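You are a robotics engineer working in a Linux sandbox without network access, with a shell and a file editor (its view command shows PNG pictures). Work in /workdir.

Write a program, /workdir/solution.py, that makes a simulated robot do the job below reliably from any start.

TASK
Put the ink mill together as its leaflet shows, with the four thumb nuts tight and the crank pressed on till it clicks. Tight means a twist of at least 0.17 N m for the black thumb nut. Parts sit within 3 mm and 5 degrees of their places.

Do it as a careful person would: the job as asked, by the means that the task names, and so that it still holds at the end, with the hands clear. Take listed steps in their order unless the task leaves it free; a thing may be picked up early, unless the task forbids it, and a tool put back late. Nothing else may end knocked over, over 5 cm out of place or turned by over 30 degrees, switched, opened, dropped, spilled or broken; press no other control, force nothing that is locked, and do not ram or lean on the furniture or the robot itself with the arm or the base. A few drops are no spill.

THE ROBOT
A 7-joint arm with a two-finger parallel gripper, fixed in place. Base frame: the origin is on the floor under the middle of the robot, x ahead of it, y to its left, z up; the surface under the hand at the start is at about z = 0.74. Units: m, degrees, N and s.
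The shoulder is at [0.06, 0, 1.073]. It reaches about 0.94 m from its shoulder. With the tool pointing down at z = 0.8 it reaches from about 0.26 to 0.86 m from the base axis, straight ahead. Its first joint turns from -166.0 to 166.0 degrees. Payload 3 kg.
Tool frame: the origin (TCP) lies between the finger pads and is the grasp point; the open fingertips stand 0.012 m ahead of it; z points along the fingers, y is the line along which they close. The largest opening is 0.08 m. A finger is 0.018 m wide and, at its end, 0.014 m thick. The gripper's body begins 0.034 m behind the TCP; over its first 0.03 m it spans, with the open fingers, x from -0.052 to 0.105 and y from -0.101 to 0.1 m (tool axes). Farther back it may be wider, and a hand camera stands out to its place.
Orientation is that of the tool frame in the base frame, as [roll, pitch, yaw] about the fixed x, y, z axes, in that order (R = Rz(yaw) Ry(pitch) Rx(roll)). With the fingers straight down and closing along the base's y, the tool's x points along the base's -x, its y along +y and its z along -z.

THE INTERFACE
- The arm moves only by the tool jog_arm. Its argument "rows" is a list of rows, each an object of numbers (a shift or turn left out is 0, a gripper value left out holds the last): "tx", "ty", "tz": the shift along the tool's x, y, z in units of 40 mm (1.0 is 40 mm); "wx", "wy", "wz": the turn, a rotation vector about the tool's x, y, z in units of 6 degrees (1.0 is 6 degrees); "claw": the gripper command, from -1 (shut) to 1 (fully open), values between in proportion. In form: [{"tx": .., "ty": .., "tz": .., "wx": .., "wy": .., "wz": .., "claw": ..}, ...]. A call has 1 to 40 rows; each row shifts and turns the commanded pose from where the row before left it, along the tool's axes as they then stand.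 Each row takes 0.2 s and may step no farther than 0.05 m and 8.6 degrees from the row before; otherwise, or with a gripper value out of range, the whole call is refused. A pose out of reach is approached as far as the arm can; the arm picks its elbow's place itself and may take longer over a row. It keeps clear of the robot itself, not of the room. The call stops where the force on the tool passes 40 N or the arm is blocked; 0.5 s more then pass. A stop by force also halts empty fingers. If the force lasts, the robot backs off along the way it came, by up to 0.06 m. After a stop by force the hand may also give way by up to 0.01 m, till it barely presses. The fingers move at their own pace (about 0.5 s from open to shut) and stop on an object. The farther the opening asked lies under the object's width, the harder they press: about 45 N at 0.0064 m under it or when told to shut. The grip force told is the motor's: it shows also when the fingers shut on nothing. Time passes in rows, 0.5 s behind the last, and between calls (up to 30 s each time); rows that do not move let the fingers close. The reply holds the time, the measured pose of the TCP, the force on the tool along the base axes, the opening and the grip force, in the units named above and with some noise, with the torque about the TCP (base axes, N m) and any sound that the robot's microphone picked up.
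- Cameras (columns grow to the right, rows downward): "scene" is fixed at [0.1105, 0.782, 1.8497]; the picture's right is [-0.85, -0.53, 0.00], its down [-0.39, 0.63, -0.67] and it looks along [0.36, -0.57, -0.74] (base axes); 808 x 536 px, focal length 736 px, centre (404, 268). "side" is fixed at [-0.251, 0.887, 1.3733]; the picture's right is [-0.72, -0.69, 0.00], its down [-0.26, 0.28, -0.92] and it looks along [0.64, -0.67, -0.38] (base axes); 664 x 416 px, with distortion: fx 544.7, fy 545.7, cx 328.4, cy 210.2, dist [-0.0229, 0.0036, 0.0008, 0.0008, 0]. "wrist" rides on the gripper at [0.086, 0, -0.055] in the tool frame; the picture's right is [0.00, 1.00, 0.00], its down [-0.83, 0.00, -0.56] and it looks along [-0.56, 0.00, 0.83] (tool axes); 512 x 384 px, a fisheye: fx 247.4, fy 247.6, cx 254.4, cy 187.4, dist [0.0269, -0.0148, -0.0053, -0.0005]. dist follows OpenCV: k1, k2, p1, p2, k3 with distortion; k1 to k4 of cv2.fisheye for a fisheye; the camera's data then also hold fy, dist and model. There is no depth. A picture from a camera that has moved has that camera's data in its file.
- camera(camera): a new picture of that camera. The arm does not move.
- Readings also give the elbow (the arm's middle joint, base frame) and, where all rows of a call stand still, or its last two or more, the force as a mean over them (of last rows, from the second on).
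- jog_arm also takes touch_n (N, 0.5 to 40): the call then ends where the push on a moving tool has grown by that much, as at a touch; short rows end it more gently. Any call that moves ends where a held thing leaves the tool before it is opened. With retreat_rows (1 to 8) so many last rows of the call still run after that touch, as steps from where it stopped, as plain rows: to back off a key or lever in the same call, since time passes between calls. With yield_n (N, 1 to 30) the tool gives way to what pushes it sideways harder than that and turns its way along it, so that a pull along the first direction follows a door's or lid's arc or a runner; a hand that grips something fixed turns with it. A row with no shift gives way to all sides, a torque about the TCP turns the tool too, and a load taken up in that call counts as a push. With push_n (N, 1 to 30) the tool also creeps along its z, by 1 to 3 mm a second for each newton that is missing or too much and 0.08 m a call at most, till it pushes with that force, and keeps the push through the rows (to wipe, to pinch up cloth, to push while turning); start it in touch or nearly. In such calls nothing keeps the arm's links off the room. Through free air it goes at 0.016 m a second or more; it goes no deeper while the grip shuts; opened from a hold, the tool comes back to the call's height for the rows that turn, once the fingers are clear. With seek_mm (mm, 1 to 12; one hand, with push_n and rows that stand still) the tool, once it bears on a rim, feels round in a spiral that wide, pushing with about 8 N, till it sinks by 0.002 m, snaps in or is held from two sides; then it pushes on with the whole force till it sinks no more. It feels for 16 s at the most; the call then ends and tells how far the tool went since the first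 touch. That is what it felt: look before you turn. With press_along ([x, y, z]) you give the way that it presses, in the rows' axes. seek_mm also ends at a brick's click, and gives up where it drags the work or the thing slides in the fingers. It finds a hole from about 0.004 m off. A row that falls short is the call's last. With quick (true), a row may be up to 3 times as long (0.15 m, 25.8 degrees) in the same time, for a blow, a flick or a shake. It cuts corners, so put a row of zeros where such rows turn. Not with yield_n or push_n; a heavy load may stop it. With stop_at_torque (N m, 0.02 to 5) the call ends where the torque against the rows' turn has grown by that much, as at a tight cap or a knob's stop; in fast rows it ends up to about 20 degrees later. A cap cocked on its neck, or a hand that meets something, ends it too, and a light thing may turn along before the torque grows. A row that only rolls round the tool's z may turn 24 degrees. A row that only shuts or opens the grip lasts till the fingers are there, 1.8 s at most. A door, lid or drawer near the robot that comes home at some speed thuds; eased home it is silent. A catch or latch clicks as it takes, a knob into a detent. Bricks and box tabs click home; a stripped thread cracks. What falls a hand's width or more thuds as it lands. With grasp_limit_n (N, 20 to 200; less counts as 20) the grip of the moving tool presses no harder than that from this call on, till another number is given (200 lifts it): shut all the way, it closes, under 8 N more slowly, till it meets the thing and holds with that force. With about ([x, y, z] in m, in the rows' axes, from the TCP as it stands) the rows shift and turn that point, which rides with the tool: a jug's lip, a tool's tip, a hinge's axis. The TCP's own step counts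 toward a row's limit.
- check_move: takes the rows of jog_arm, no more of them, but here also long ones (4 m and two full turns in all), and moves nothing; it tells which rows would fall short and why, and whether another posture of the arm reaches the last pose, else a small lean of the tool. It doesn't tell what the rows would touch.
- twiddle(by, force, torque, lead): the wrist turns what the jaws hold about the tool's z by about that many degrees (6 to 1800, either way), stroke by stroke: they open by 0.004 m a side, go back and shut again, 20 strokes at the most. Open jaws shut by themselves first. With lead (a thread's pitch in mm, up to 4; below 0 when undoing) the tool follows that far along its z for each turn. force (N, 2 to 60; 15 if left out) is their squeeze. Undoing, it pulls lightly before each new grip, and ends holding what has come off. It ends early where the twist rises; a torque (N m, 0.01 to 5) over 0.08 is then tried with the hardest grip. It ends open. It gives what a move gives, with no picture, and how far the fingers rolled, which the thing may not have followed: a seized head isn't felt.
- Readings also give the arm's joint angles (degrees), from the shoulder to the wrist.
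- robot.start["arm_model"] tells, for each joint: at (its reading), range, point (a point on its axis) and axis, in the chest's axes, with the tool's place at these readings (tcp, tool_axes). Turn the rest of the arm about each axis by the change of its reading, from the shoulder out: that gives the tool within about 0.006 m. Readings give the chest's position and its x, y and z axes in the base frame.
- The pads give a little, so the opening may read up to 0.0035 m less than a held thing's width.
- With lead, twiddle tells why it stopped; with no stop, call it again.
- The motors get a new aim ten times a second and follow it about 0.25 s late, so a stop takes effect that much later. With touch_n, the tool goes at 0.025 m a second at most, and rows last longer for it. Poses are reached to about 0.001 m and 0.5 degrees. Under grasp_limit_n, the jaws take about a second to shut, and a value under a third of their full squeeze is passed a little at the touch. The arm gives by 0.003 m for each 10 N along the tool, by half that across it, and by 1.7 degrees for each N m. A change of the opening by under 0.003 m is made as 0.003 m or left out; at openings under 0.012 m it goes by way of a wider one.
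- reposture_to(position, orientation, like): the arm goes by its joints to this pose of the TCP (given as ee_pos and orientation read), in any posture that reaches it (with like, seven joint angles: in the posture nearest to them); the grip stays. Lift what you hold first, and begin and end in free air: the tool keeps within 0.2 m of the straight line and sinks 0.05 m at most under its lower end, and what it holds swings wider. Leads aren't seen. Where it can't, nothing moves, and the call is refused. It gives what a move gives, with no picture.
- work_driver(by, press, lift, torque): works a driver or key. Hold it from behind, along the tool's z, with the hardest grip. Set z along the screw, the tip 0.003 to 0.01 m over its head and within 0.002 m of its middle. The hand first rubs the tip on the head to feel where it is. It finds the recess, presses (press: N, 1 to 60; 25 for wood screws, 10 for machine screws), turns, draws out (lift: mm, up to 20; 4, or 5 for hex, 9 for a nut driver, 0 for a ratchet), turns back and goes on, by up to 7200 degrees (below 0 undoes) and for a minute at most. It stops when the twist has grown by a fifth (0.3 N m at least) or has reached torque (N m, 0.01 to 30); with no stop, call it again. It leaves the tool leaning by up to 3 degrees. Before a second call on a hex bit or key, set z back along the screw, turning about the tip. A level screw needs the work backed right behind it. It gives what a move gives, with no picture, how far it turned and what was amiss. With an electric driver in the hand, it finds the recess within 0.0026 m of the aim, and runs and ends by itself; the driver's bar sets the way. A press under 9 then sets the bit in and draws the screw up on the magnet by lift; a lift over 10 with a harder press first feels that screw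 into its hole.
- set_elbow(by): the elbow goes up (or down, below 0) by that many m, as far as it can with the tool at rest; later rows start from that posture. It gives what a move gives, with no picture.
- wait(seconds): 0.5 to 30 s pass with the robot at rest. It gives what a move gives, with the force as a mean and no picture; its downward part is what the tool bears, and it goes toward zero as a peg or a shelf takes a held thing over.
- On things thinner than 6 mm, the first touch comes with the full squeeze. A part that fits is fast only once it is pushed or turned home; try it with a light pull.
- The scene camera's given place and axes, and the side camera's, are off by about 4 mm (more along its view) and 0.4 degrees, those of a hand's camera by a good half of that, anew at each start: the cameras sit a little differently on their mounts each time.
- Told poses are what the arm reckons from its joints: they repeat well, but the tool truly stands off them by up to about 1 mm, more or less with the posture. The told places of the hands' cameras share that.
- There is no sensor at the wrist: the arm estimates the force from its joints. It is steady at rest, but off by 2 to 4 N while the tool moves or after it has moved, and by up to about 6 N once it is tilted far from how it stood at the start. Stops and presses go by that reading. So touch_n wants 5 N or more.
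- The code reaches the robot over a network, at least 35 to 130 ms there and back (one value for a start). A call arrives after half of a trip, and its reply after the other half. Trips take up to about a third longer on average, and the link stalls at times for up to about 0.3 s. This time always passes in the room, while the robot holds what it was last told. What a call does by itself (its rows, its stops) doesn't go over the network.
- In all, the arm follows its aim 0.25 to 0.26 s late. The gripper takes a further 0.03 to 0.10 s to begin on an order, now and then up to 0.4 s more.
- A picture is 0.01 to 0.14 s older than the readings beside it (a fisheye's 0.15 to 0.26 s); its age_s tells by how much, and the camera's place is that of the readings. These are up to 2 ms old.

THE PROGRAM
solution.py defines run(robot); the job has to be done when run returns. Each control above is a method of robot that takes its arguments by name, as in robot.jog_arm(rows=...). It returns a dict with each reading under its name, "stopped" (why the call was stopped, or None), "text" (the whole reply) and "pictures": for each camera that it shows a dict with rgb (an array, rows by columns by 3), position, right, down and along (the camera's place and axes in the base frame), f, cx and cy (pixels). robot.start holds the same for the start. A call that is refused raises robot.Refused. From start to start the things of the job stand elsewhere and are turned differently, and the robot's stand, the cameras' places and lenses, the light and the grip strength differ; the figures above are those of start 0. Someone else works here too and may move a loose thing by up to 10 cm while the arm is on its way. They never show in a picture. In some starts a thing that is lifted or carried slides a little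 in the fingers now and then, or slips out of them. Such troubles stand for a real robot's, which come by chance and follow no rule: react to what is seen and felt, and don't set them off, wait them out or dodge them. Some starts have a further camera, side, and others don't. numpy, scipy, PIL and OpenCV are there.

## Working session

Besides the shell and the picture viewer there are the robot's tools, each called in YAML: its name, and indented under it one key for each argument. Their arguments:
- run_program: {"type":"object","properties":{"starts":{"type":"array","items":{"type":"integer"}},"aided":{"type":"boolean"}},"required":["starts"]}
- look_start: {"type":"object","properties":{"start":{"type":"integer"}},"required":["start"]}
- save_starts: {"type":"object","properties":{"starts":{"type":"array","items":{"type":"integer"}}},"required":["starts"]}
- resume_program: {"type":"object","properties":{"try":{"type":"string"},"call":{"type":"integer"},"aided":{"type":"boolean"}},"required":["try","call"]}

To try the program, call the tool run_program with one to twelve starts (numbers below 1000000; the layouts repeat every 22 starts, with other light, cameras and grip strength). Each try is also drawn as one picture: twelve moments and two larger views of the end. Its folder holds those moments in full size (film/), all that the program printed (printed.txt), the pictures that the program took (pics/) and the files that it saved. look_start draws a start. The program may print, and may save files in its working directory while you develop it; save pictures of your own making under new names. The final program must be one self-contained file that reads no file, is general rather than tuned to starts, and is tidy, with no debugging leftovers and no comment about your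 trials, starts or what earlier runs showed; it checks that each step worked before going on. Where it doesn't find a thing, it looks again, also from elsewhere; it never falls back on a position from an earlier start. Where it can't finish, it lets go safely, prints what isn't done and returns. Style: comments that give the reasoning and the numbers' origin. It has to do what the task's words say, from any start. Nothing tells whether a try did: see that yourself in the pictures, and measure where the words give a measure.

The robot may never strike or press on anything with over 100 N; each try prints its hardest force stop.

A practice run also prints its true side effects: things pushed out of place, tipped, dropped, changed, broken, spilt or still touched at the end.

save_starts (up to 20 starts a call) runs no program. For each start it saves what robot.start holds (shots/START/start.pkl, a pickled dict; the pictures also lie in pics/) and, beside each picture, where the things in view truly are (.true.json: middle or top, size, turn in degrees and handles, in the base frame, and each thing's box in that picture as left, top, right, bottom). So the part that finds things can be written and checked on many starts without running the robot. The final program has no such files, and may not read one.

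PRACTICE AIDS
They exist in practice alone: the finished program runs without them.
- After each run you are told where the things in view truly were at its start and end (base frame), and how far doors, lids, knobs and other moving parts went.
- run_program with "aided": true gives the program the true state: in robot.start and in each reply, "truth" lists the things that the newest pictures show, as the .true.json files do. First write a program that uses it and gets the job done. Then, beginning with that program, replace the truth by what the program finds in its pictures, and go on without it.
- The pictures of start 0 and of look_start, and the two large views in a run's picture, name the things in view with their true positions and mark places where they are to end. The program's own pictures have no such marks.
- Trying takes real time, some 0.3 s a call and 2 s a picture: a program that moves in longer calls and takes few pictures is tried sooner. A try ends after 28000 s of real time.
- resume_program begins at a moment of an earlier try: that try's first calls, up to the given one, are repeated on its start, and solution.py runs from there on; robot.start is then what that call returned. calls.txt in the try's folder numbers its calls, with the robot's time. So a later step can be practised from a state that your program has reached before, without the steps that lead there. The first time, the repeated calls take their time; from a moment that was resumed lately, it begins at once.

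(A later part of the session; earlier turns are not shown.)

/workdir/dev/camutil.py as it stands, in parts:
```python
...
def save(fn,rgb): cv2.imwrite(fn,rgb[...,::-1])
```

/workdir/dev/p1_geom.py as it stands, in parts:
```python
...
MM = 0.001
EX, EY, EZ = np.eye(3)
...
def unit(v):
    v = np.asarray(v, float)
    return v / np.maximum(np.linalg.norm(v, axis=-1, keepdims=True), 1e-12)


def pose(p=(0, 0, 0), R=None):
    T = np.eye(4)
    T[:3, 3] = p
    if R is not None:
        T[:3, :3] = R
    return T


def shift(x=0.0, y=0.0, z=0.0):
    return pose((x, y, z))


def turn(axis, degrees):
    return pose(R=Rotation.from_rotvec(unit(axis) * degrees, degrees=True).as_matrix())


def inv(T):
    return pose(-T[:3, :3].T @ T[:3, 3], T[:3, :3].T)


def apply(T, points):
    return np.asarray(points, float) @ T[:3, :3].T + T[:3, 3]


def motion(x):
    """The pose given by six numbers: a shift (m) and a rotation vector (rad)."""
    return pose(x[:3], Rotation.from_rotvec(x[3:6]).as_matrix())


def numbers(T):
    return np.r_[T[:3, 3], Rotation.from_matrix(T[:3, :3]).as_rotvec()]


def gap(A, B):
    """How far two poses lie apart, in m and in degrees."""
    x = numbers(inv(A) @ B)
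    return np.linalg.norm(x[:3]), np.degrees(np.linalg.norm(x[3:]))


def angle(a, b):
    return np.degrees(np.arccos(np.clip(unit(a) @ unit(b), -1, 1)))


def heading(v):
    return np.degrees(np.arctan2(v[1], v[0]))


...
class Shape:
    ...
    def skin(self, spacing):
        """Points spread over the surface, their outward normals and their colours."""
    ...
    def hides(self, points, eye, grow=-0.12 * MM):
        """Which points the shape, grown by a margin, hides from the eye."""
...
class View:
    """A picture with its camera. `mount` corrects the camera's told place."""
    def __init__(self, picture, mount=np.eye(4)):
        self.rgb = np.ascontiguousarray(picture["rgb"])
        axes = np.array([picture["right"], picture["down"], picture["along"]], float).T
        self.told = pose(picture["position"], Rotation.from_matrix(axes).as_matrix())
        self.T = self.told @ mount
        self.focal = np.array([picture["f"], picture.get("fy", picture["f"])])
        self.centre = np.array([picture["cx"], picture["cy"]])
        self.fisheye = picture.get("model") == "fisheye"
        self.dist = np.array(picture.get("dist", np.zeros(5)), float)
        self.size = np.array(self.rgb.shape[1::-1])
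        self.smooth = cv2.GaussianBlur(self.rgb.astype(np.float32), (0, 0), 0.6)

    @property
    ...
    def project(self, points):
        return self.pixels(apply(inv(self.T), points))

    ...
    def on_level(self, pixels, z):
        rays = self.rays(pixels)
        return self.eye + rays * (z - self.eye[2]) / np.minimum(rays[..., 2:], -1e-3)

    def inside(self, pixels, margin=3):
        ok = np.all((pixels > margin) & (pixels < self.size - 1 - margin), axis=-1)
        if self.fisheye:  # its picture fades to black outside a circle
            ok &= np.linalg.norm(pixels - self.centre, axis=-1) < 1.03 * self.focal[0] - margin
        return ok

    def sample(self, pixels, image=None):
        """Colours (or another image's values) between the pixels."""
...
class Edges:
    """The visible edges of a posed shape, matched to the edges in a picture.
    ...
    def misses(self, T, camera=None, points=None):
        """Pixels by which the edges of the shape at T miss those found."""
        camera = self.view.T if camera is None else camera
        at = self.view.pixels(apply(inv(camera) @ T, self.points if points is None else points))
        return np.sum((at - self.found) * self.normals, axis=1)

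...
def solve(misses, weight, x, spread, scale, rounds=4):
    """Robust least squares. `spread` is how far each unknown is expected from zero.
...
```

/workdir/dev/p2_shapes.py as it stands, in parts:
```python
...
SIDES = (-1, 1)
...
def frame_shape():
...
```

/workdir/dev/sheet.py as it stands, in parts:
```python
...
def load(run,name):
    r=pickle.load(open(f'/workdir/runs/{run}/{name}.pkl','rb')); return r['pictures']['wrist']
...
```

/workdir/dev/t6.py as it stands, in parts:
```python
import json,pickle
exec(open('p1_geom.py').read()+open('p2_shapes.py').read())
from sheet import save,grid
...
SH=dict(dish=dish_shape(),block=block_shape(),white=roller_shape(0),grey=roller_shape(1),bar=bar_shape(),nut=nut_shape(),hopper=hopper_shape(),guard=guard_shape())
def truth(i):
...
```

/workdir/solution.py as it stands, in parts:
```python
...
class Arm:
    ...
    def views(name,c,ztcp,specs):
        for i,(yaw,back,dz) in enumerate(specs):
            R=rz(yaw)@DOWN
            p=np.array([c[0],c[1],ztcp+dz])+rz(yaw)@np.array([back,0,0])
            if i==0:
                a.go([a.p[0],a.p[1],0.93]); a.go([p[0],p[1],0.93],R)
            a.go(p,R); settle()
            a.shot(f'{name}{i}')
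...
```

```bash
cd /workdir/dev && cat > p3_find.py <<'EOF'


# ---------------------------------------------------------------- finding things

TABLE_Z = 0.74  # told by the task
SHOULDER = np.array([0.06, 0.0, 1.073])

# Hue (degrees), saturation and brightness of each colour, as ranges, after the
# picture has been divided by the colour of the table around it.
COLOURS = {
    "green": ((100, 180), (0.16, 1), (0, 9)),
    "blue": ((205, 240), (0.22, 1), (0.2, 9)),
    "brass": ((31, 62), (0.25, 1), (0.2, 9)),
    "brown": ((10, 32), (0.25, 0.78), (0.15, 1.0)),
    "copper": ((10, 36), (0.48, 1), (0.3, 9)),
    "red": ((-15, 12), (0.35, 1), (0.2, 9)),
    "black": ((-60, 300), (0, 0.25), (0, 0.63)),
    "grey": ((-60, 300), (0, 0.16), (0.35, 0.92)),
    "white": ((-60, 300), (0, 0.16), (1.16, 9)),
    "table": ((-60, 300), (0, 0.11), (0.7, 1.2)),
}


def colour_maps(view):
    """For each colour a map of the picture: 1 where it shows, else 0."""
    if not hasattr(view, "maps"):
        grid = np.mgrid[0:view.size[0]:4, 0:view.size[1]:4].T
        reach = np.linalg.norm(view.on_level(grid, TABLE_Z)[..., :2] - (0.45, 0), axis=-1)
        small = view.smooth[::4, ::4] + 1
        plain = view.inside(grid) & (small.min(2) > 0.55 * small.max(2)) & (small.max(2) > 30)
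        near = plain & (reach < 0.5) if np.sum(plain & (reach < 0.5)) > 500 else plain
        tint = np.log(small[..., ::2] / small[..., 1:2])
        # The table is the commonest plain colour: climb to the peak of the tints.
        peak = np.median(tint[near], axis=0)
        for width in (0.1, 0.06, 0.04):
            alike = np.exp(-0.5 * np.sum((tint - peak) ** 2, axis=2) / width ** 2) * plain
            peak = np.average(tint[near], axis=0, weights=alike[near] + 1e-9)
        green = small[..., 1]
        light = np.full_like(green, np.median(green[near & (alike >= np.median(alike[near]))]))
        for width, blur in ((0.35, 16), (0.15, 7)):  # follow the shadows, pass over the things
            w = (alike * np.exp(-0.5 * (np.log(green / light) / width) ** 2)).astype(np.float32)
            light = ((cv2.GaussianBlur(w * green, (0, 0), blur) + 0.01 * light)
                     / (cv2.GaussianBlur(w, (0, 0), blur) + 0.01))
        table = cv2.resize(light, tuple(view.size))[..., None] * np.exp([peak[0], 0, peak[1]])
        hsv = cv2.cvtColor(((view.smooth + 1) / table).astype(np.float32), cv2.COLOR_RGB2HSV)
        hsv[..., 0] = (hsv[..., 0] + 60) % 360 - 60
        seen = view.inside(np.mgrid[0:view.size[0], 0:view.size[1]].T)
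        view.maps = {name: (cv2.inRange(hsv, *np.array(box, float).T) > 0) & seen
                     for name, box in COLOURS.items()}
    return view.maps


def shows(view, colour, pixels):
    """Whether these pixels have that colour."""
    u, v = np.clip(np.rint(pixels).astype(int), 0, view.size - 1).T
    return colour_maps(view)[colour][v, u]


def covered(view, points, cover, grow=0.0):
    """Which points lie behind one of the posed shapes in `cover`."""
    hidden = np.zeros(len(points), bool)
    for shape, T in cover:
        back, free = inv(T), np.flatnonzero(~hidden)
        hidden[free] = shape.hides(apply(back, points[free]), apply(back, view.eye), grow)
    return hidden


def blobs(view, colour, cover, low, high):
    """Patches of a colour between two areas (m^2), each as points on the table behind it."""
    mask = cv2.morphologyEx(colour_maps(view)[colour].astype(np.uint8), cv2.MORPH_OPEN,
                            np.ones((2, 2), np.uint8), anchor=(0, 0))
    v, u = np.nonzero(mask)
    floor = view.on_level(np.c_[u, v], TABLE_Z)
    away = (np.linalg.norm(floor[:, :2] - SHOULDER[:2], axis=1) > 1.15)
    away[~away] = covered(view, floor[~away], cover, 2 * MM)
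    mask[v[away], u[away]] = 0
    _, labels = cv2.connectedComponents(cv2.dilate(mask, np.ones((3, 3), np.uint8)))
    label, floor = labels[v, u][~away], floor[~away]
    area = (np.linalg.norm(floor - view.eye, axis=1) / view.focal[0]) ** 2
    areas = np.bincount(label, area)
    return [floor[label == k][::np.sum(label == k) // 120 + 1] for k in np.argsort(-areas)
            if low < areas[k] < high and np.sum(label == k) > 8]


class Kind:
    """One kind of part: its shape, the colour that gives it away and the ways it can lie.

    `rests` are turns of the shape, the upright one first; `period` is the turn
    about the vertical that leaves the upright part looking the same.
    """

    def __init__(self, name, shape, colour, period, rests=(), grain=2.0):
        self.name, self.shape, self.colour, self.period = name, shape, colour, period
        self.skin, self.normals, self.colours = shape.skin(grain * MM)
        key = self.colours == colour
        self.anchor, self.area = self.skin[key].mean(0), key.sum() * (grain * MM) ** 2 / 4
        self.middle = (shape.corners.min(0) + shape.corners.max(0)) / 2
        self.radius = np.linalg.norm(shape.corners - self.middle, axis=1).max()
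        self.rests = [shift(z=-apply(R, shape.corners)[:, 2].min()) @ R for R in rests or [pose()]]

    def likeness(self, view, T, cover=None):
        """The share of the part's visible skin that has the right colour.

        With `cover` given, also tells what share of the skin is in sight at all.
        """
        eye = apply(inv(T), view.eye)
        facing = np.sum(unit(eye - self.skin) * self.normals, axis=1)
        pick = np.flatnonzero((facing > 0.2) & (self.colours != None))  # noqa: E711
        pick = pick[::len(pick) // 250 + 1]
        if cover is not None:
            pick = pick[~self.shape.hides(self.skin[pick], eye)]
        world = apply(T, self.skin[pick])
        pixels = view.project(world)
        weight = facing[pick] * view.inside(pixels)
        if cover is not None:
            weight = weight * ~covered(view, world, cover)
        right = np.zeros(len(pick))
        for colour in set(self.colours[pick]):
            some = self.colours[pick] == colour
            right[some] = shows(view, colour, pixels[some])
        share = weight @ right / max(weight.sum(), 1e-9)
        return share if cover is None else (share, weight.sum() / max(facing[pick].sum(), 1e-9))


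ON_TABLE = (0.02, 0.02, 1e-6, 1e-6, 1e-6, 0.5)  # spreads of a thing that lies on the table


def fit(shape, views, T, spread=ON_TABLE, reaches=(5, 3, 2), cover=(), axes=None):
    """Moves a shape till its edges meet those in the views.

    `spread` tells how far it may well lie from T, along and about `axes`: by
    default the base's axes, through the shape's middle. Gives the pose, the
    share of its edges that were seen and the covariance in those axes.
    """
    if axes is None:
        axes = pose(apply(T, shape.corners.mean(0)))
    rest, x = inv(axes) @ T, np.zeros(6)
    for reach in reaches:
        edges = [Edges(v, shape, axes @ motion(x) @ rest, reach, [*cover, *v.cover]) for v in views]
        x, cov = solve(lambda y: np.concatenate([e.misses(axes @ motion(y) @ rest) for e in edges]),
                       np.concatenate([e.weight for e in edges]), x, spread, 0.45 * reach)
    T = axes @ motion(x) @ rest
    support = np.average([e.support(T) for e in edges], weights=[len(e.points) + 1e-9 for e in edges])
    return T, support, cov


def guesses(kind, view, blob, rest):
    """Poses of a part, resting that way, that would explain a blob; the best first."""
    anchor = apply(rest, kind.anchor)
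    share = anchor[2] / (view.eye[2] - TABLE_Z)
    middle = blob.mean(0) + share * (view.eye - blob.mean(0))

    def merit(T):
        back = inv(T)
        return kind.likeness(view, T) * np.mean(
            kind.shape.hides(apply(back, blob), apply(back, view.eye), 1.0 * MM))

    def posed(x):
        return shift(*middle) @ shift(x[0], x[1]) @ turn(EZ, x[2]) @ shift(*-anchor) @ rest

    step = min(15, np.degrees(0.006 / kind.radius))
    period = kind.period if rest is kind.rests[0] else 360
    yaws = np.linspace(0, period, max(1, int(period / step)), endpoint=False)
    merits = np.array([merit(posed((0, 0, a))) for a in yaws])
    peaks = np.flatnonzero((merits >= np.roll(merits, 1)) & (merits >= np.roll(merits, -1))
                           & (merits > max(0.1, 0.7 * merits.max())))
    found = []
    for k in sorted(peaks, key=lambda k: -merits[k])[:3]:
        x, best = np.array([0, 0, yaws[k]]), merits[k]
        for size in (4, 2, 1):
            for move in np.diag([size * MM, size * MM, step * size / 8 * (period > 0)]):
                for sign in SIDES:
                    while (better := merit(posed(x + sign * move))) > best + 1e-3:
                        x, best = x + sign * move, better
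        found.append((best, posed(x)))
    return sorted(found, key=lambda f: -f[0])
EOF
python3 - <<'EOF'
s=open('p1_geom.py').read()
s=s.replace('''        self.size = np.array(self.rgb.shape[1::-1])
''','''        self.size = np.array(self.rgb.shape[1::-1])
        self.cover = []  # posed shapes that stand in this view's way
''')
open('p1_geom.py','w').write(s)
EOF
cat > t7.py <<'EOF'
exec(open('t6.py').read().split("if __name__")[0]+open('p3_find.py').read())
import time
FR=Kind('frame',frame_shape(),'green',360,grain=5)
ims=[];out={}
for i in range(20):
    st=pickle.load(open(f'../shots/{i}/start.pkl','rb')); v=View(st['pictures']['scene']); t0=time.time()
    res=[]
    for b in blobs(v,'green',[],0.008,0.08):
        for m,T in guesses(FR,v,b,FR.rests[0]):
            T,s,cov=fit(FR.shape,[v],T,reaches=(4,3,2,2)); res.append((s*FR.likeness(v,T),m,s,T))
    res.sort(key=lambda r:-r[0]); T=res[0][3]; out[i]=T
    print(i,T[:2,3],round(heading(T[:3,0]),1),'r',np.hypot(T[0,3]-.06,T[1,3]).round(3),'az',round(heading(T[:3,3]-SHOULDER)),[(round(r[1],2),round(r[2],2),round(heading(r[3][:3,0]))) for r in res],round(time.time()-t0,1))
    g=np.mgrid[0.65:-0.65:-0.0035,0.45:-0.45:-0.0035].T
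    P=apply(T,np.stack([g[...,1],g[...,0],0*g[...,0]],-1)); px=v.project(P)
    im=np.clip(v.sample(px,v.rgb)*v.inside(px)[...,None]*1.4,0,255).astype(np.uint8)
    ims.append(im)
pickle.dump(out,open('frames.pkl','wb'))
save('../pics/a.png',grid(ims,4))
for k in SH:
    A=np.array([[*apply(inv(out[i]),T[:3,3])[:2],heading((inv(out[i])@T)[:3,0])] for i in range(20) for kk,T in truth(i) if kk==k]); print(k,A.min(0),A.max(0))
EOF
python3 t7.py | sed 's/np.float64//g'
```

```text
0 [ 0.66 -0.01] 0.1 r 0.604 az -1 [((0.95), (0.77), 0), ((0.9), (0.25), -89), ((0.87), (0.24), 174)] 0.4
1 [ 0.71 -0.07] 0.0 r 0.655 az -6 [((0.91), (0.69), 0), ((0.95), (0.68), 0), ((0.91), (0.22), -95)] 0.4
2 [0.66 0.08] 0.2 r 0.607 az 7 [((0.97), (0.88), 0), ((0.9), (0.3), -93), ((0.85), (0.31), 91)] 0.4
3 [ 0.67 -0.17] 0.1 r 0.63 az -16 [((0.96), (0.88), 0), ((0.91), (0.31), 174), ((0.93), (0.3), -91)] 0.4
4 [ 0.67 -0.16] 0.2 r 0.633 az -15 [((0.95), (0.83), 0), ((0.88), (0.37), 180), ((0.89), (0.33), -89)] 0.4
5 [ 0.67 -0.12] -0.1 r 0.622 az -11 [((0.98), (0.84), 0), ((0.9), (0.47), -180), ((0.86), (0.32), 177)] 0.4
6 [ 0.67 -0.12] 0.2 r 0.621 az -11 [((0.94), (0.56), 0), ((0.89), (0.23), -89), ((0.9), (0.22), -95)] 0.4
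7 [0.68 0.35] 45.1 r 0.712 az 30 [((0.96), (0.63), 45), ((0.88), (0.43), -45), ((0.88), (0.28), -135)] 0.4
8 [ 0.66 -0.21] -0.5 r 0.638 az -20 [((0.97), (0.75), 0), ((0.88), (0.28), 90), ((0.91), (0.22), 179)] 0.4
9 [ 0.67 -0.01] 0.2 r 0.61 az -1 [((0.93), (0.8), 0), ((0.89), (0.38), -90), ((0.9), (0.35), -178)] 0.4
10 [0.49 0.53] 45.1 r 0.681 az 51 [((0.96), (0.87), 45), ((0.92), (0.54), 42), ((0.88), (0.34), -47)] 0.4
11 [ 0.66 -0.22] 1.6 r 0.64 az -20 [((0.91), (0.66), 2), ((0.85), (0.39), -177), ((0.83), (0.33), 78)] 0.4
12 [0.67 0.08] 0.1 r 0.618 az 7 [((0.95), (0.76), 0), ((0.9), (0.24), -90), ((0.87), (0.24), 84)] 0.4
13 [ 0.67 -0.12] 0.1 r 0.624 az -11 [((0.96), (0.88), 0), ((0.89), (0.33), -92), ((0.85), (0.31), 87)] 0.4
14 [0.56 0.46] 44.8 r 0.675 az 43 [((0.99), (0.82), 45), ((0.89), (0.45), 135), ((0.92), (0.27), -135)] 0.4
15 [0.58 0.43] 44.9 r 0.674 az 39 [((0.96), (0.87), 45), ((0.91), (0.3), -48), ((0.92), (0.28), -43)] 0.4
16 [ 0.38 -0.56] -45.1 r 0.644 az -60 [((0.93), (0.75), -45), ((0.81), (0.3), -138), ((0.87), (0.28), 132)] 0.4
17 [0.62 0.39] 45.0 r 0.682 az 34 [((0.95), (0.72), 45), ((0.87), (0.29), -137), ((0.9), (0.25), -140)] 0.4
18 [ 0.66 -0.23] 0.1 r 0.645 az -21 [((0.97), (0.63), 0), ((0.92), (0.25), -88), ((0.91), (0.27), 89)] 0.4
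19 [0.56 0.46] 45.2 r 0.678 az 43 [((0.95), (0.82), 45), ((0.85), (0.36), 131), ((0.89), (0.33), -133)] 0.4
dish [  -0.25   -0.44 -176.06] [  0.18   0.05 164.96]
block [  -0.3    -0.22 -179.18] [  0.18   0.46 170.12]
white [ -0.07  -0.25 -21.13] [ 0.14 -0.17 30.47]
grey [ -0.01  -0.23 -22.13] [ 0.08 -0.19 29.47]
bar [  -0.33   -0.07 -165.08] [  0.18   0.45 158.96]
nut [  -0.27   -0.07 -171.1 ] [  0.14   0.47 178.92]
hopper [  -0.2     0.05 -170.25] [  0.24   0.39 165.82]
guard [ -0.08  -0.39 -33.14] [ 0.16 -0.32 31.06]
```

View /workdir/pics/a.png

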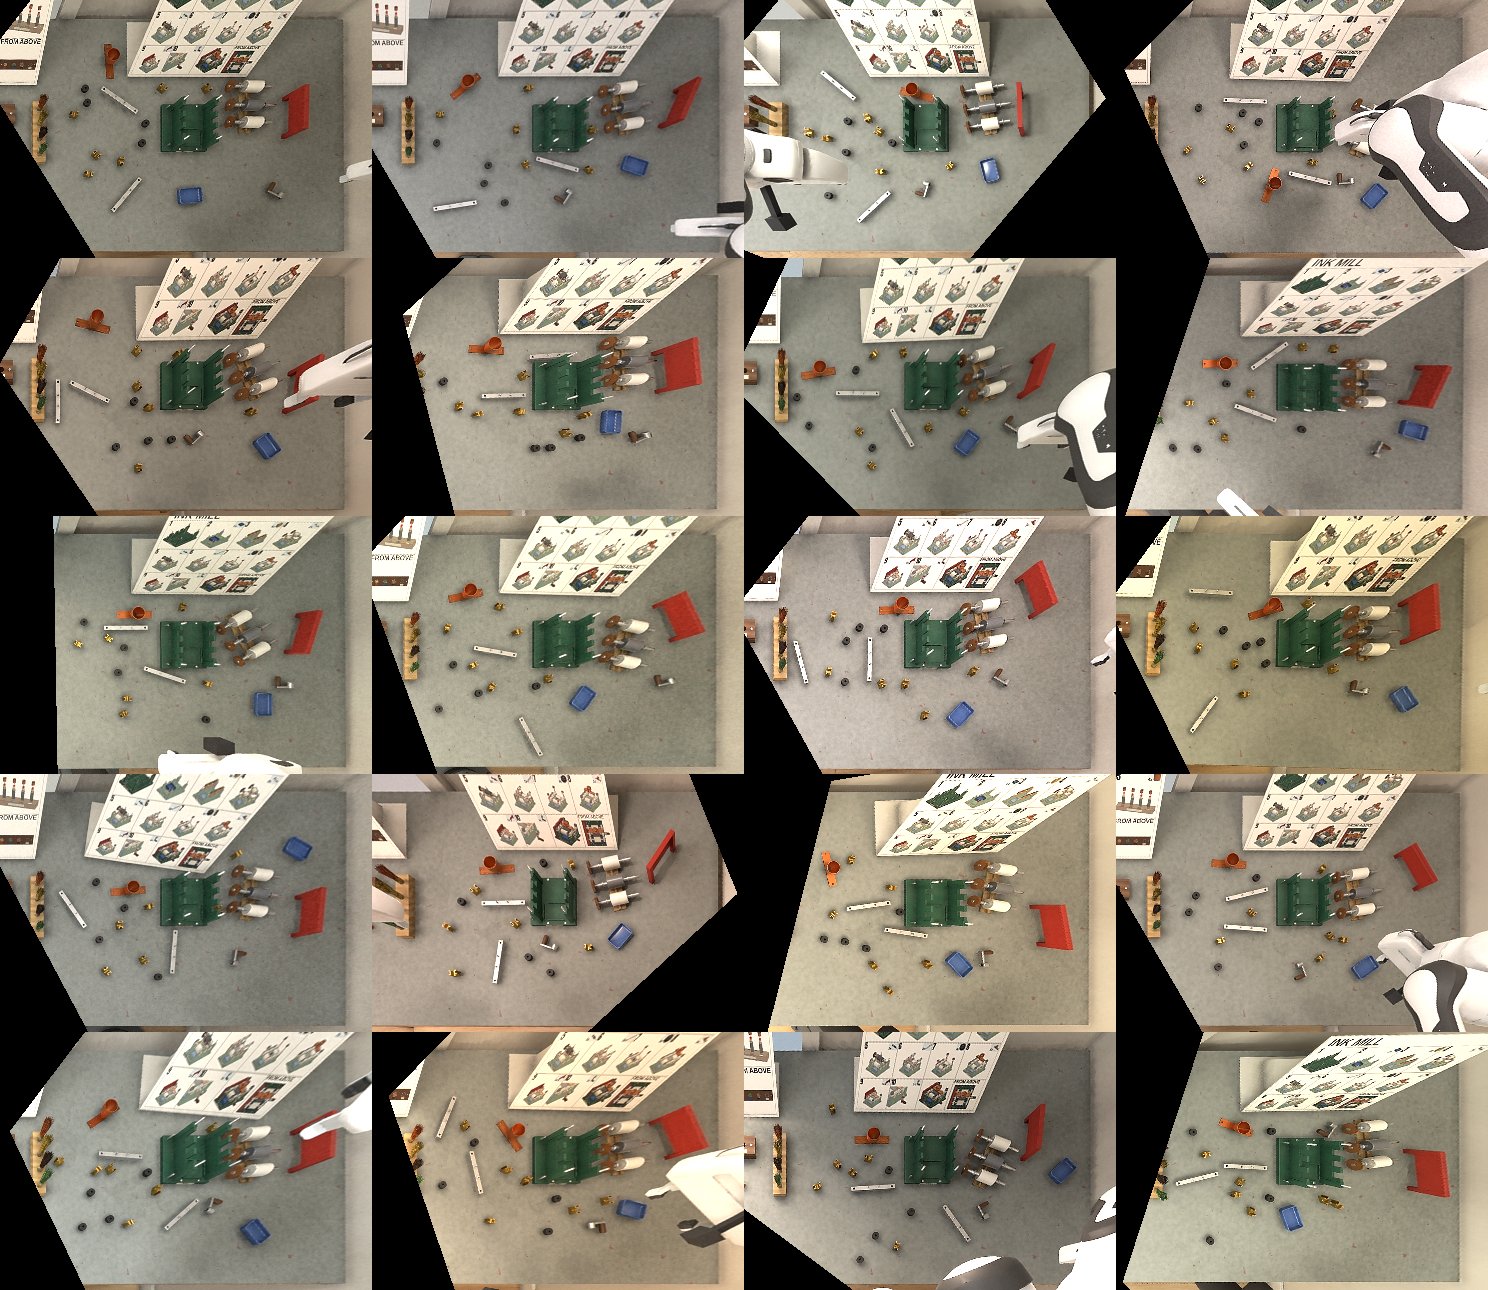

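```bash
cd /workdir/dev && cat > p4_arm.py <<'EOF'


# ---------------------------------------------------------------- the arm

DOWN = pose(R=np.diag([-1.0, 1.0, -1.0]))  # fingers down, camera on the side of -x
FINGERTIP = 0.012
FLANGE_TO_TCP, WRIST_OFFSET = 0.21, 0.088  # from the arm model's joint axes
UPPER_ARM, FOREARM = 0.3266, 0.3928  # shoulder to elbow to wrist


def posture(T):
    """The elbow and the wrist's centre, and the angles of joints 6 and 7, with the tool at T.

    This is the posture of longest reach: elbow up, wrist on the shoulder's side.
    """
    axis = T[:3, 2]
    top = T[:3, 3] - FLANGE_TO_TCP * axis
    toward = unit(SHOULDER - top - ((SHOULDER - top) @ axis) * axis)
    wrist = top + WRIST_OFFSET * toward
    reach = np.linalg.norm(wrist - SHOULDER)
    out = (wrist - SHOULDER) / reach
    along = min((UPPER_ARM ** 2 - FOREARM ** 2 + reach ** 2) / (2 * reach), UPPER_ARM)
    elbow = (SHOULDER + along * out
             + np.sqrt(UPPER_ARM ** 2 - along ** 2) * unit((axis @ out) * out - axis))
    forearm = unit(wrist - elbow)
    bend = np.degrees(np.arctan2(-forearm @ toward, forearm @ axis))
    roll = np.degrees(np.arctan2(-toward @ T[:3, 1], toward @ T[:3, 0]))
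    return elbow, wrist, bend, (roll + 225) % 360 - 225


def polar(T):
    """A pose as distance, bearing and height from the shoulder, lean (two numbers) and spin."""
    bearing = heading(T[:3, 3] - SHOULDER)
    R = (turn(EZ, -bearing) @ T)[:3, :3]
    lean = unit(np.cross(-EZ, R[:, 2])) * angle(-EZ, R[:, 2])
    spin = heading(-(Rotation.from_rotvec(-lean, degrees=True).apply(R[:, 0])))
    return np.array([np.linalg.norm((T[:3, 3] - SHOULDER)[:2]), bearing, T[2, 3], *lean[:2],
                     (spin + 135) % 360 - 135])


def from_polar(x):
    lean = pose(R=Rotation.from_rotvec((x[3], x[4], 0), degrees=True).as_matrix())
    return (shift(*SHOULDER[:2], x[2]) @ turn(EZ, x[1]) @ shift(x[0]) @ lean
            @ turn(EZ, x[5]) @ DOWN)


def straight(A, B, step, degrees=7.0):
    """Poses on the straight way from A (left out) to B."""
    distance, turned = gap(A, B)
    n = max(1, int(np.ceil(max(distance / step, turned / degrees))))
    x = numbers(inv(A) @ B)
    return [A @ motion(x * k / n) for k in range(1, n + 1)]


class Arm:
    """The robot's controls in terms of poses. `T` is the measured pose, `aim` the commanded."""

    def __init__(self, robot):
        self.robot, self.opening = robot, None
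        self.read(robot.start)
        self.aim = self.T

    def read(self, reply):
        self.T = pose(reply["ee_pos"],
                      Rotation.from_euler("xyz", reply["orientation"], degrees=True).as_matrix())
        self.force = np.array(reply["contact_force"])
        self.width, self.squeeze = reply["width"], reply["finger_force"]
        self.joints = np.array(reply["joint angles"])
        self.stopped, self.text = reply["stopped"], reply["text"]
        return reply

    def follow(self, poses, opening=None, **options):
        """Moves through the poses, one a row. Tells whether it came to the last."""
        for first in range(0, len(poses), 40):
            rows = []
            for T in poses[first:first + 40]:
                x = numbers(inv(self.aim) @ T)
                rows.append(dict(zip(("tx", "ty", "tz", "wx", "wy", "wz"),
                                     map(float, np.r_[x[:3] / 0.04, np.degrees(x[3:]) / 6]))))
                self.aim = T
            if opening is not None and opening != self.opening:
                rows[0]["claw"], self.opening = float(np.clip(opening / 0.04 - 1, -1, 1)), opening
            self.read(self.robot.jog_arm(rows=rows, **options))
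            if self.stopped or "out of reach" in self.text:
                self.aim = self.T
                return False
        return True
EOF
cat > x_dev.py <<'EOF'

import pickle,time
np.set_printoptions(precision=2,suppress=True,linewidth=170)
def show(tag,a,T=None):
    T=a.aim if T is None else T
    x=numbers(inv(T)@a.T)
    print(tag,a.text.split('\n')[0],'err',x[:3]*1000,np.degrees(x[3:]),'F',a.force,'w',a.width,a.squeeze,a.stopped or '')
def keep(robot,name,cam='wrist'):
    rep=robot.camera(camera=cam); pickle.dump(rep,open(f'{name}.pkl','wb')); return rep['pictures'][cam]
EOF
cat > x_exp.py <<'EOF'

def run(robot):
    a=Arm(robot)
    def go(T):
        x0,x1=polar(a.aim),polar(T); n=int(max(gap(a.aim,T)[0]/0.035,np.abs(x1-x0)[[1,3,4,5]].sum()/7))+1
        a.follow([from_polar(x0+(x1-x0)*k/n) for k in range(1,n+1)])
        print(a.joints,posture(a.T)[2:],posture(a.T)[0],a.text.split('elbow: ')[1].split('\n')[0],a.stopped)
    for i,R in enumerate([turn(EZ,115)@turn(EY,-40),turn(EZ,115),turn(EZ,25),turn(EZ,205)@turn(EX,30)]):
        go(shift(0.40,0.12,1.2)@R@DOWN); a.follow([a.aim])
        keep(robot,f'handw{i}'); keep(robot,f'hands{i}','scene'); keep(robot,f'handd{i}','side')
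    for x in [(0.8,20,0.9,0,-25,170),(0.85,20,0.86,0,-35,150),(0.8,20,0.86,20,-20,130),(0.8,20,0.86,-20,-20,130),(0.79,20,0.88,0,0,0),(0.6,20,0.88,25,0,0),(0.3,20,0.88,0,0,0)]:
        go(from_polar(np.array(x)))
    go(shift(0.45,0.3,0.9)@DOWN)
    T=shift(0.45,0.3,0.8)@DOWN
    a.follow(straight(a.aim,T,0.03)); show('down',a)
    for k in range(2): a.follow([a.aim]); show('still',a)
    for k in range(6): a.follow([a.aim@shift(0.00025)]); show('x+.25',a,T)
    for k in range(6): a.follow([a.aim@shift(0,0.00025)]); show('y+.25',a,T)
    for k in range(6):
        a.follow([a.aim@motion(-0.7*numbers(inv(T)@a.T))]); show('servo',a,T)
    for k in range(6):
        T=T@shift(z=0.003); a.follow([a.aim@shift(z=0.003)]); show('z+3',a,T)
    a.follow([a.aim],opening=0.0); show('shut',a,T)
    a.follow(straight(a.aim,a.aim@shift(z=0.04),0.002),touch_n=6); show('touch',a,T); print(a.text)
    a.follow([a.aim]*3); show('still',a,T)
    for k in range(5): a.follow([a.aim@shift(z=-0.0005)]*3); show('up',a,T); print(a.T[2,3])
    a.follow(straight(a.aim,a.aim@shift(z=-0.005),0.005)); show('up',a,T)
    a.follow(straight(a.aim,a.aim@shift(z=0.01),0.0007),touch_n=5); show('touch slow',a,T); print(a.T[2,3])
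    a.follow(straight(a.aim,a.aim@shift(z=-0.004),0.005)); show('up',a,T)
    a.follow([a.aim]*12,push_n=5); show('push',a,T); print(a.text)
    a.follow([a.aim]*3); show('still',a,T)
    a.follow([a.aim@shift(z=-0.01)]); show('up',a,T)
    a.follow(straight(a.aim,a.aim@shift(z=-0.1),0.03),opening=0.08)
EOF
cat p1_geom.py p2_shapes.py p3_find.py p4_arm.py x_dev.py x_exp.py > ../solution.py
```

```text
(no output)
```

run_program:
  starts: [3]

```text
start 3: the program ran to its end; ended at 91 s after 70 calls; force stops 0; side effects: none; picture: runs/005_start3/film.png
truly, at the start (base frame, m): blue catch dish middle [0.432, -0.414, 0.748], turned -43.0 degrees; brass bearing block middle [0.533, 0.023, 0.751], turned 41.0 degrees; brass bearing block middle [0.666, 0.084, 0.751], turned -31.0 degrees; brass bearing block middle [0.486, 0.181, 0.751], turned -54.0 degrees; brass bearing block middle [0.548, -0.199, 0.751], turned 159.0 degrees; brass bearing block middle [0.713, -0.267, 0.751], turned -72.0 degrees; brass bearing block middle [0.589, 0.231, 0.751], turned -137.0 degrees; white roller middle [0.6, -0.361, 0.764], turned 159.0 degrees; white roller middle [0.715, -0.406, 0.764], turned 159.0 degrees; grey drive roller middle [0.652, -0.39, 0.764], turned -22.0 degrees; cap bar middle [0.493, -0.191, 0.751], turned 166.0 degrees; cap bar middle [0.759, 0.032, 0.751], turned -2.0 degrees; copper hopper middle [0.47, -0.059, 0.758], turned -19.0 degrees; red gear guard middle [0.69, -0.559, 0.777], turned -123.0 degrees; black thumb nut middle [0.736, 0.193, 0.748], turned 130.0 degrees; black thumb nut middle [0.608, 0.036, 0.748], turned -3.0 degrees
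truly, at the end (base frame, m): blue catch dish middle [0.432, -0.414, 0.748], turned -43.0 degrees; brass bearing block middle [0.533, 0.023, 0.751], turned 41.0 degrees; brass bearing block middle [0.666, 0.084, 0.751], turned -31.0 degrees; brass bearing block middle [0.486, 0.181, 0.751], turned -54.0 degrees; brass bearing block middle [0.548, -0.199, 0.751], turned 159.0 degrees; brass bearing block middle [0.713, -0.267, 0.751], turned -72.0 degrees; brass bearing block middle [0.589, 0.231, 0.751], turned -137.0 degrees; white roller middle [0.6, -0.361, 0.764], turned 159.0 degrees; white roller middle [0.715, -0.406, 0.764], turned 159.0 degrees; grey drive roller middle [0.652, -0.39, 0.764], turned -22.0 degrees; cap bar middle [0.493, -0.191, 0.751], turned 166.0 degrees; cap bar middle [0.759, 0.032, 0.751], turned -2.0 degrees; copper hopper middle [0.47, -0.059, 0.758], turned -19.0 degrees; red gear guard middle [0.69, -0.559, 0.777], turned -123.0 degrees; black thumb nut middle [0.736, 0.193, 0.748], turned 130.0 degrees; black thumb nut middle [0.608, 0.036, 0.748], turned -3.0 degrees
t: 67.8 err [ 0.7 -0.2  0. ] [-0.   0.  -0.1] F [ 0.4 -0.5  0.4] w 0.0 29.7 
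touch t: 72.0 err [ 0.4  0.3 30.3] [-0.   0.  -0.1] F [-0.7 -1.3  0.8] w 0.0 28.9 stopped in row 18: the force on the tool changed by as much as was asked; the commanded pose now lies on the row's line, as far along as the tool got
t: 72.0
ee_pos: [0.4496, 0.3003, 0.7517]
orientation: [180.0, 0.0, -179.9]
contact_force: [-0.7, -1.3, 0.8]
wrist_torque: [0.12, -0.04, 0.03]
width: 0.0
finger_force: 28.9
joint angles: [58.5, 30.9, -16.4, 134.7, 28.9, 17.5, 16.4]
elbow: [0.2, 0.184, 1.3029]
joints allow a turn about the tool's z of: [130.0, -290.0]
chest position: [0.0001, -0.0, 1.073]
chest axes: [[1.0, 0.0, 0.0], [0.0, 1.0, 0.0], [0.0, 0.0, 1.0]]
stopped in row 18: the force on the tool changed by as much as was asked; the commanded pose now lies on the row's line, as far along as the tool got
still t: 73.2 err [ 0.3  0.3 30.3] [-0.   0.  -0.1] F [-0.8 -1.4  0.9] w 0.0 29.7 
up t: 74.4 err [ 0.3  0.3 30.3] [-0.   0.  -0.1] F [-0.8 -1.4  0.9] w 0.0 28.8 
0.7517
up t: 75.6 err [ 0.4  0.2 29. ] [-0.   0.  -0.1] F [-0.5 -1.4  0.5] w 0.0 29.2 
0.753
up t: 76.9 err [ 0.4  0.2 29. ] [-0.   0.  -0.1] F [-0.5 -1.4  0.4] w 0.0 29.7 
0.753
up t: 78.1 err [ 0.4  0.2 28. ] [-0.   0.  -0.1] F [-0.6 -1.8 -0.2] w 0.0 29.2 
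0.754
up t: 79.3 err [ 0.4  0.2 28. ] [-0.   0.  -0.1] F [-0.6 -1.9 -0.2] w 0.0 29.3 
0.754
up t: 80.3 err [ 0.1  0.3 22.5] [-0.   0.  -0.1] F [ 0.3 -0.8  1.1] w 0.0 29.7 
touch slow t: 83.6 err [ 0.6  0.3 29.9] [-0.   0.  -0.1] F [-0.5 -1.3  1.9] w 0.0 29.9 stopped in row 13: the force on the tool changed by as much as was asked; the commanded pose now lies on the row's line, as far along as the tool got
0.7521
up t: 84.4 err [ 0.4  0.3 26.5] [-0.   0.  -0.1] F [-0.8 -1.1  1.4] w 0.0 28.9 
push t: 87.5 err [ 0.9  0.1 30.2] [-0.   0.  -0.1] F [-1.1 -1.3  4.7] w 0.0 29.6 
t: 87.5
ee_pos: [0.4491, 0.3001, 0.7518]
orientation: [180.0, 0.0, -179.9]
contact_force: [-1.1, -1.3, 4.7]
mean force: [-1.02, -1.37, 3.55]
wrist_torque: [-0.03, -0.05, 0.12]
width: 0.0
finger_force: 29.6
joint angles: [58.4, 30.9, -16.3, 134.7, 28.7, 17.5, 16.6]
elbow: [0.2, 0.184, 1.304]
joints allow a turn about the tool's z of: [130.0, -290.0]
chest position: [-0.0, -0.0, 1.073]
chest axes: [[1.0, 0.0, 0.0001], [0.0, 1.0, 0.0], [-0.0001, 0.0, 1.0]]
still t: 88.7 err [ 0.9  0.1 30.2] [-0.   0.  -0.1] F [-1.2 -1.3  4.6] w 0.0 29.3 
up t: 89.5 err [ 0.6 -0.2 21.7] [-0.   0.  -0.1] F [-0.5 -0.1  0.7] w 0.0 29.8
```

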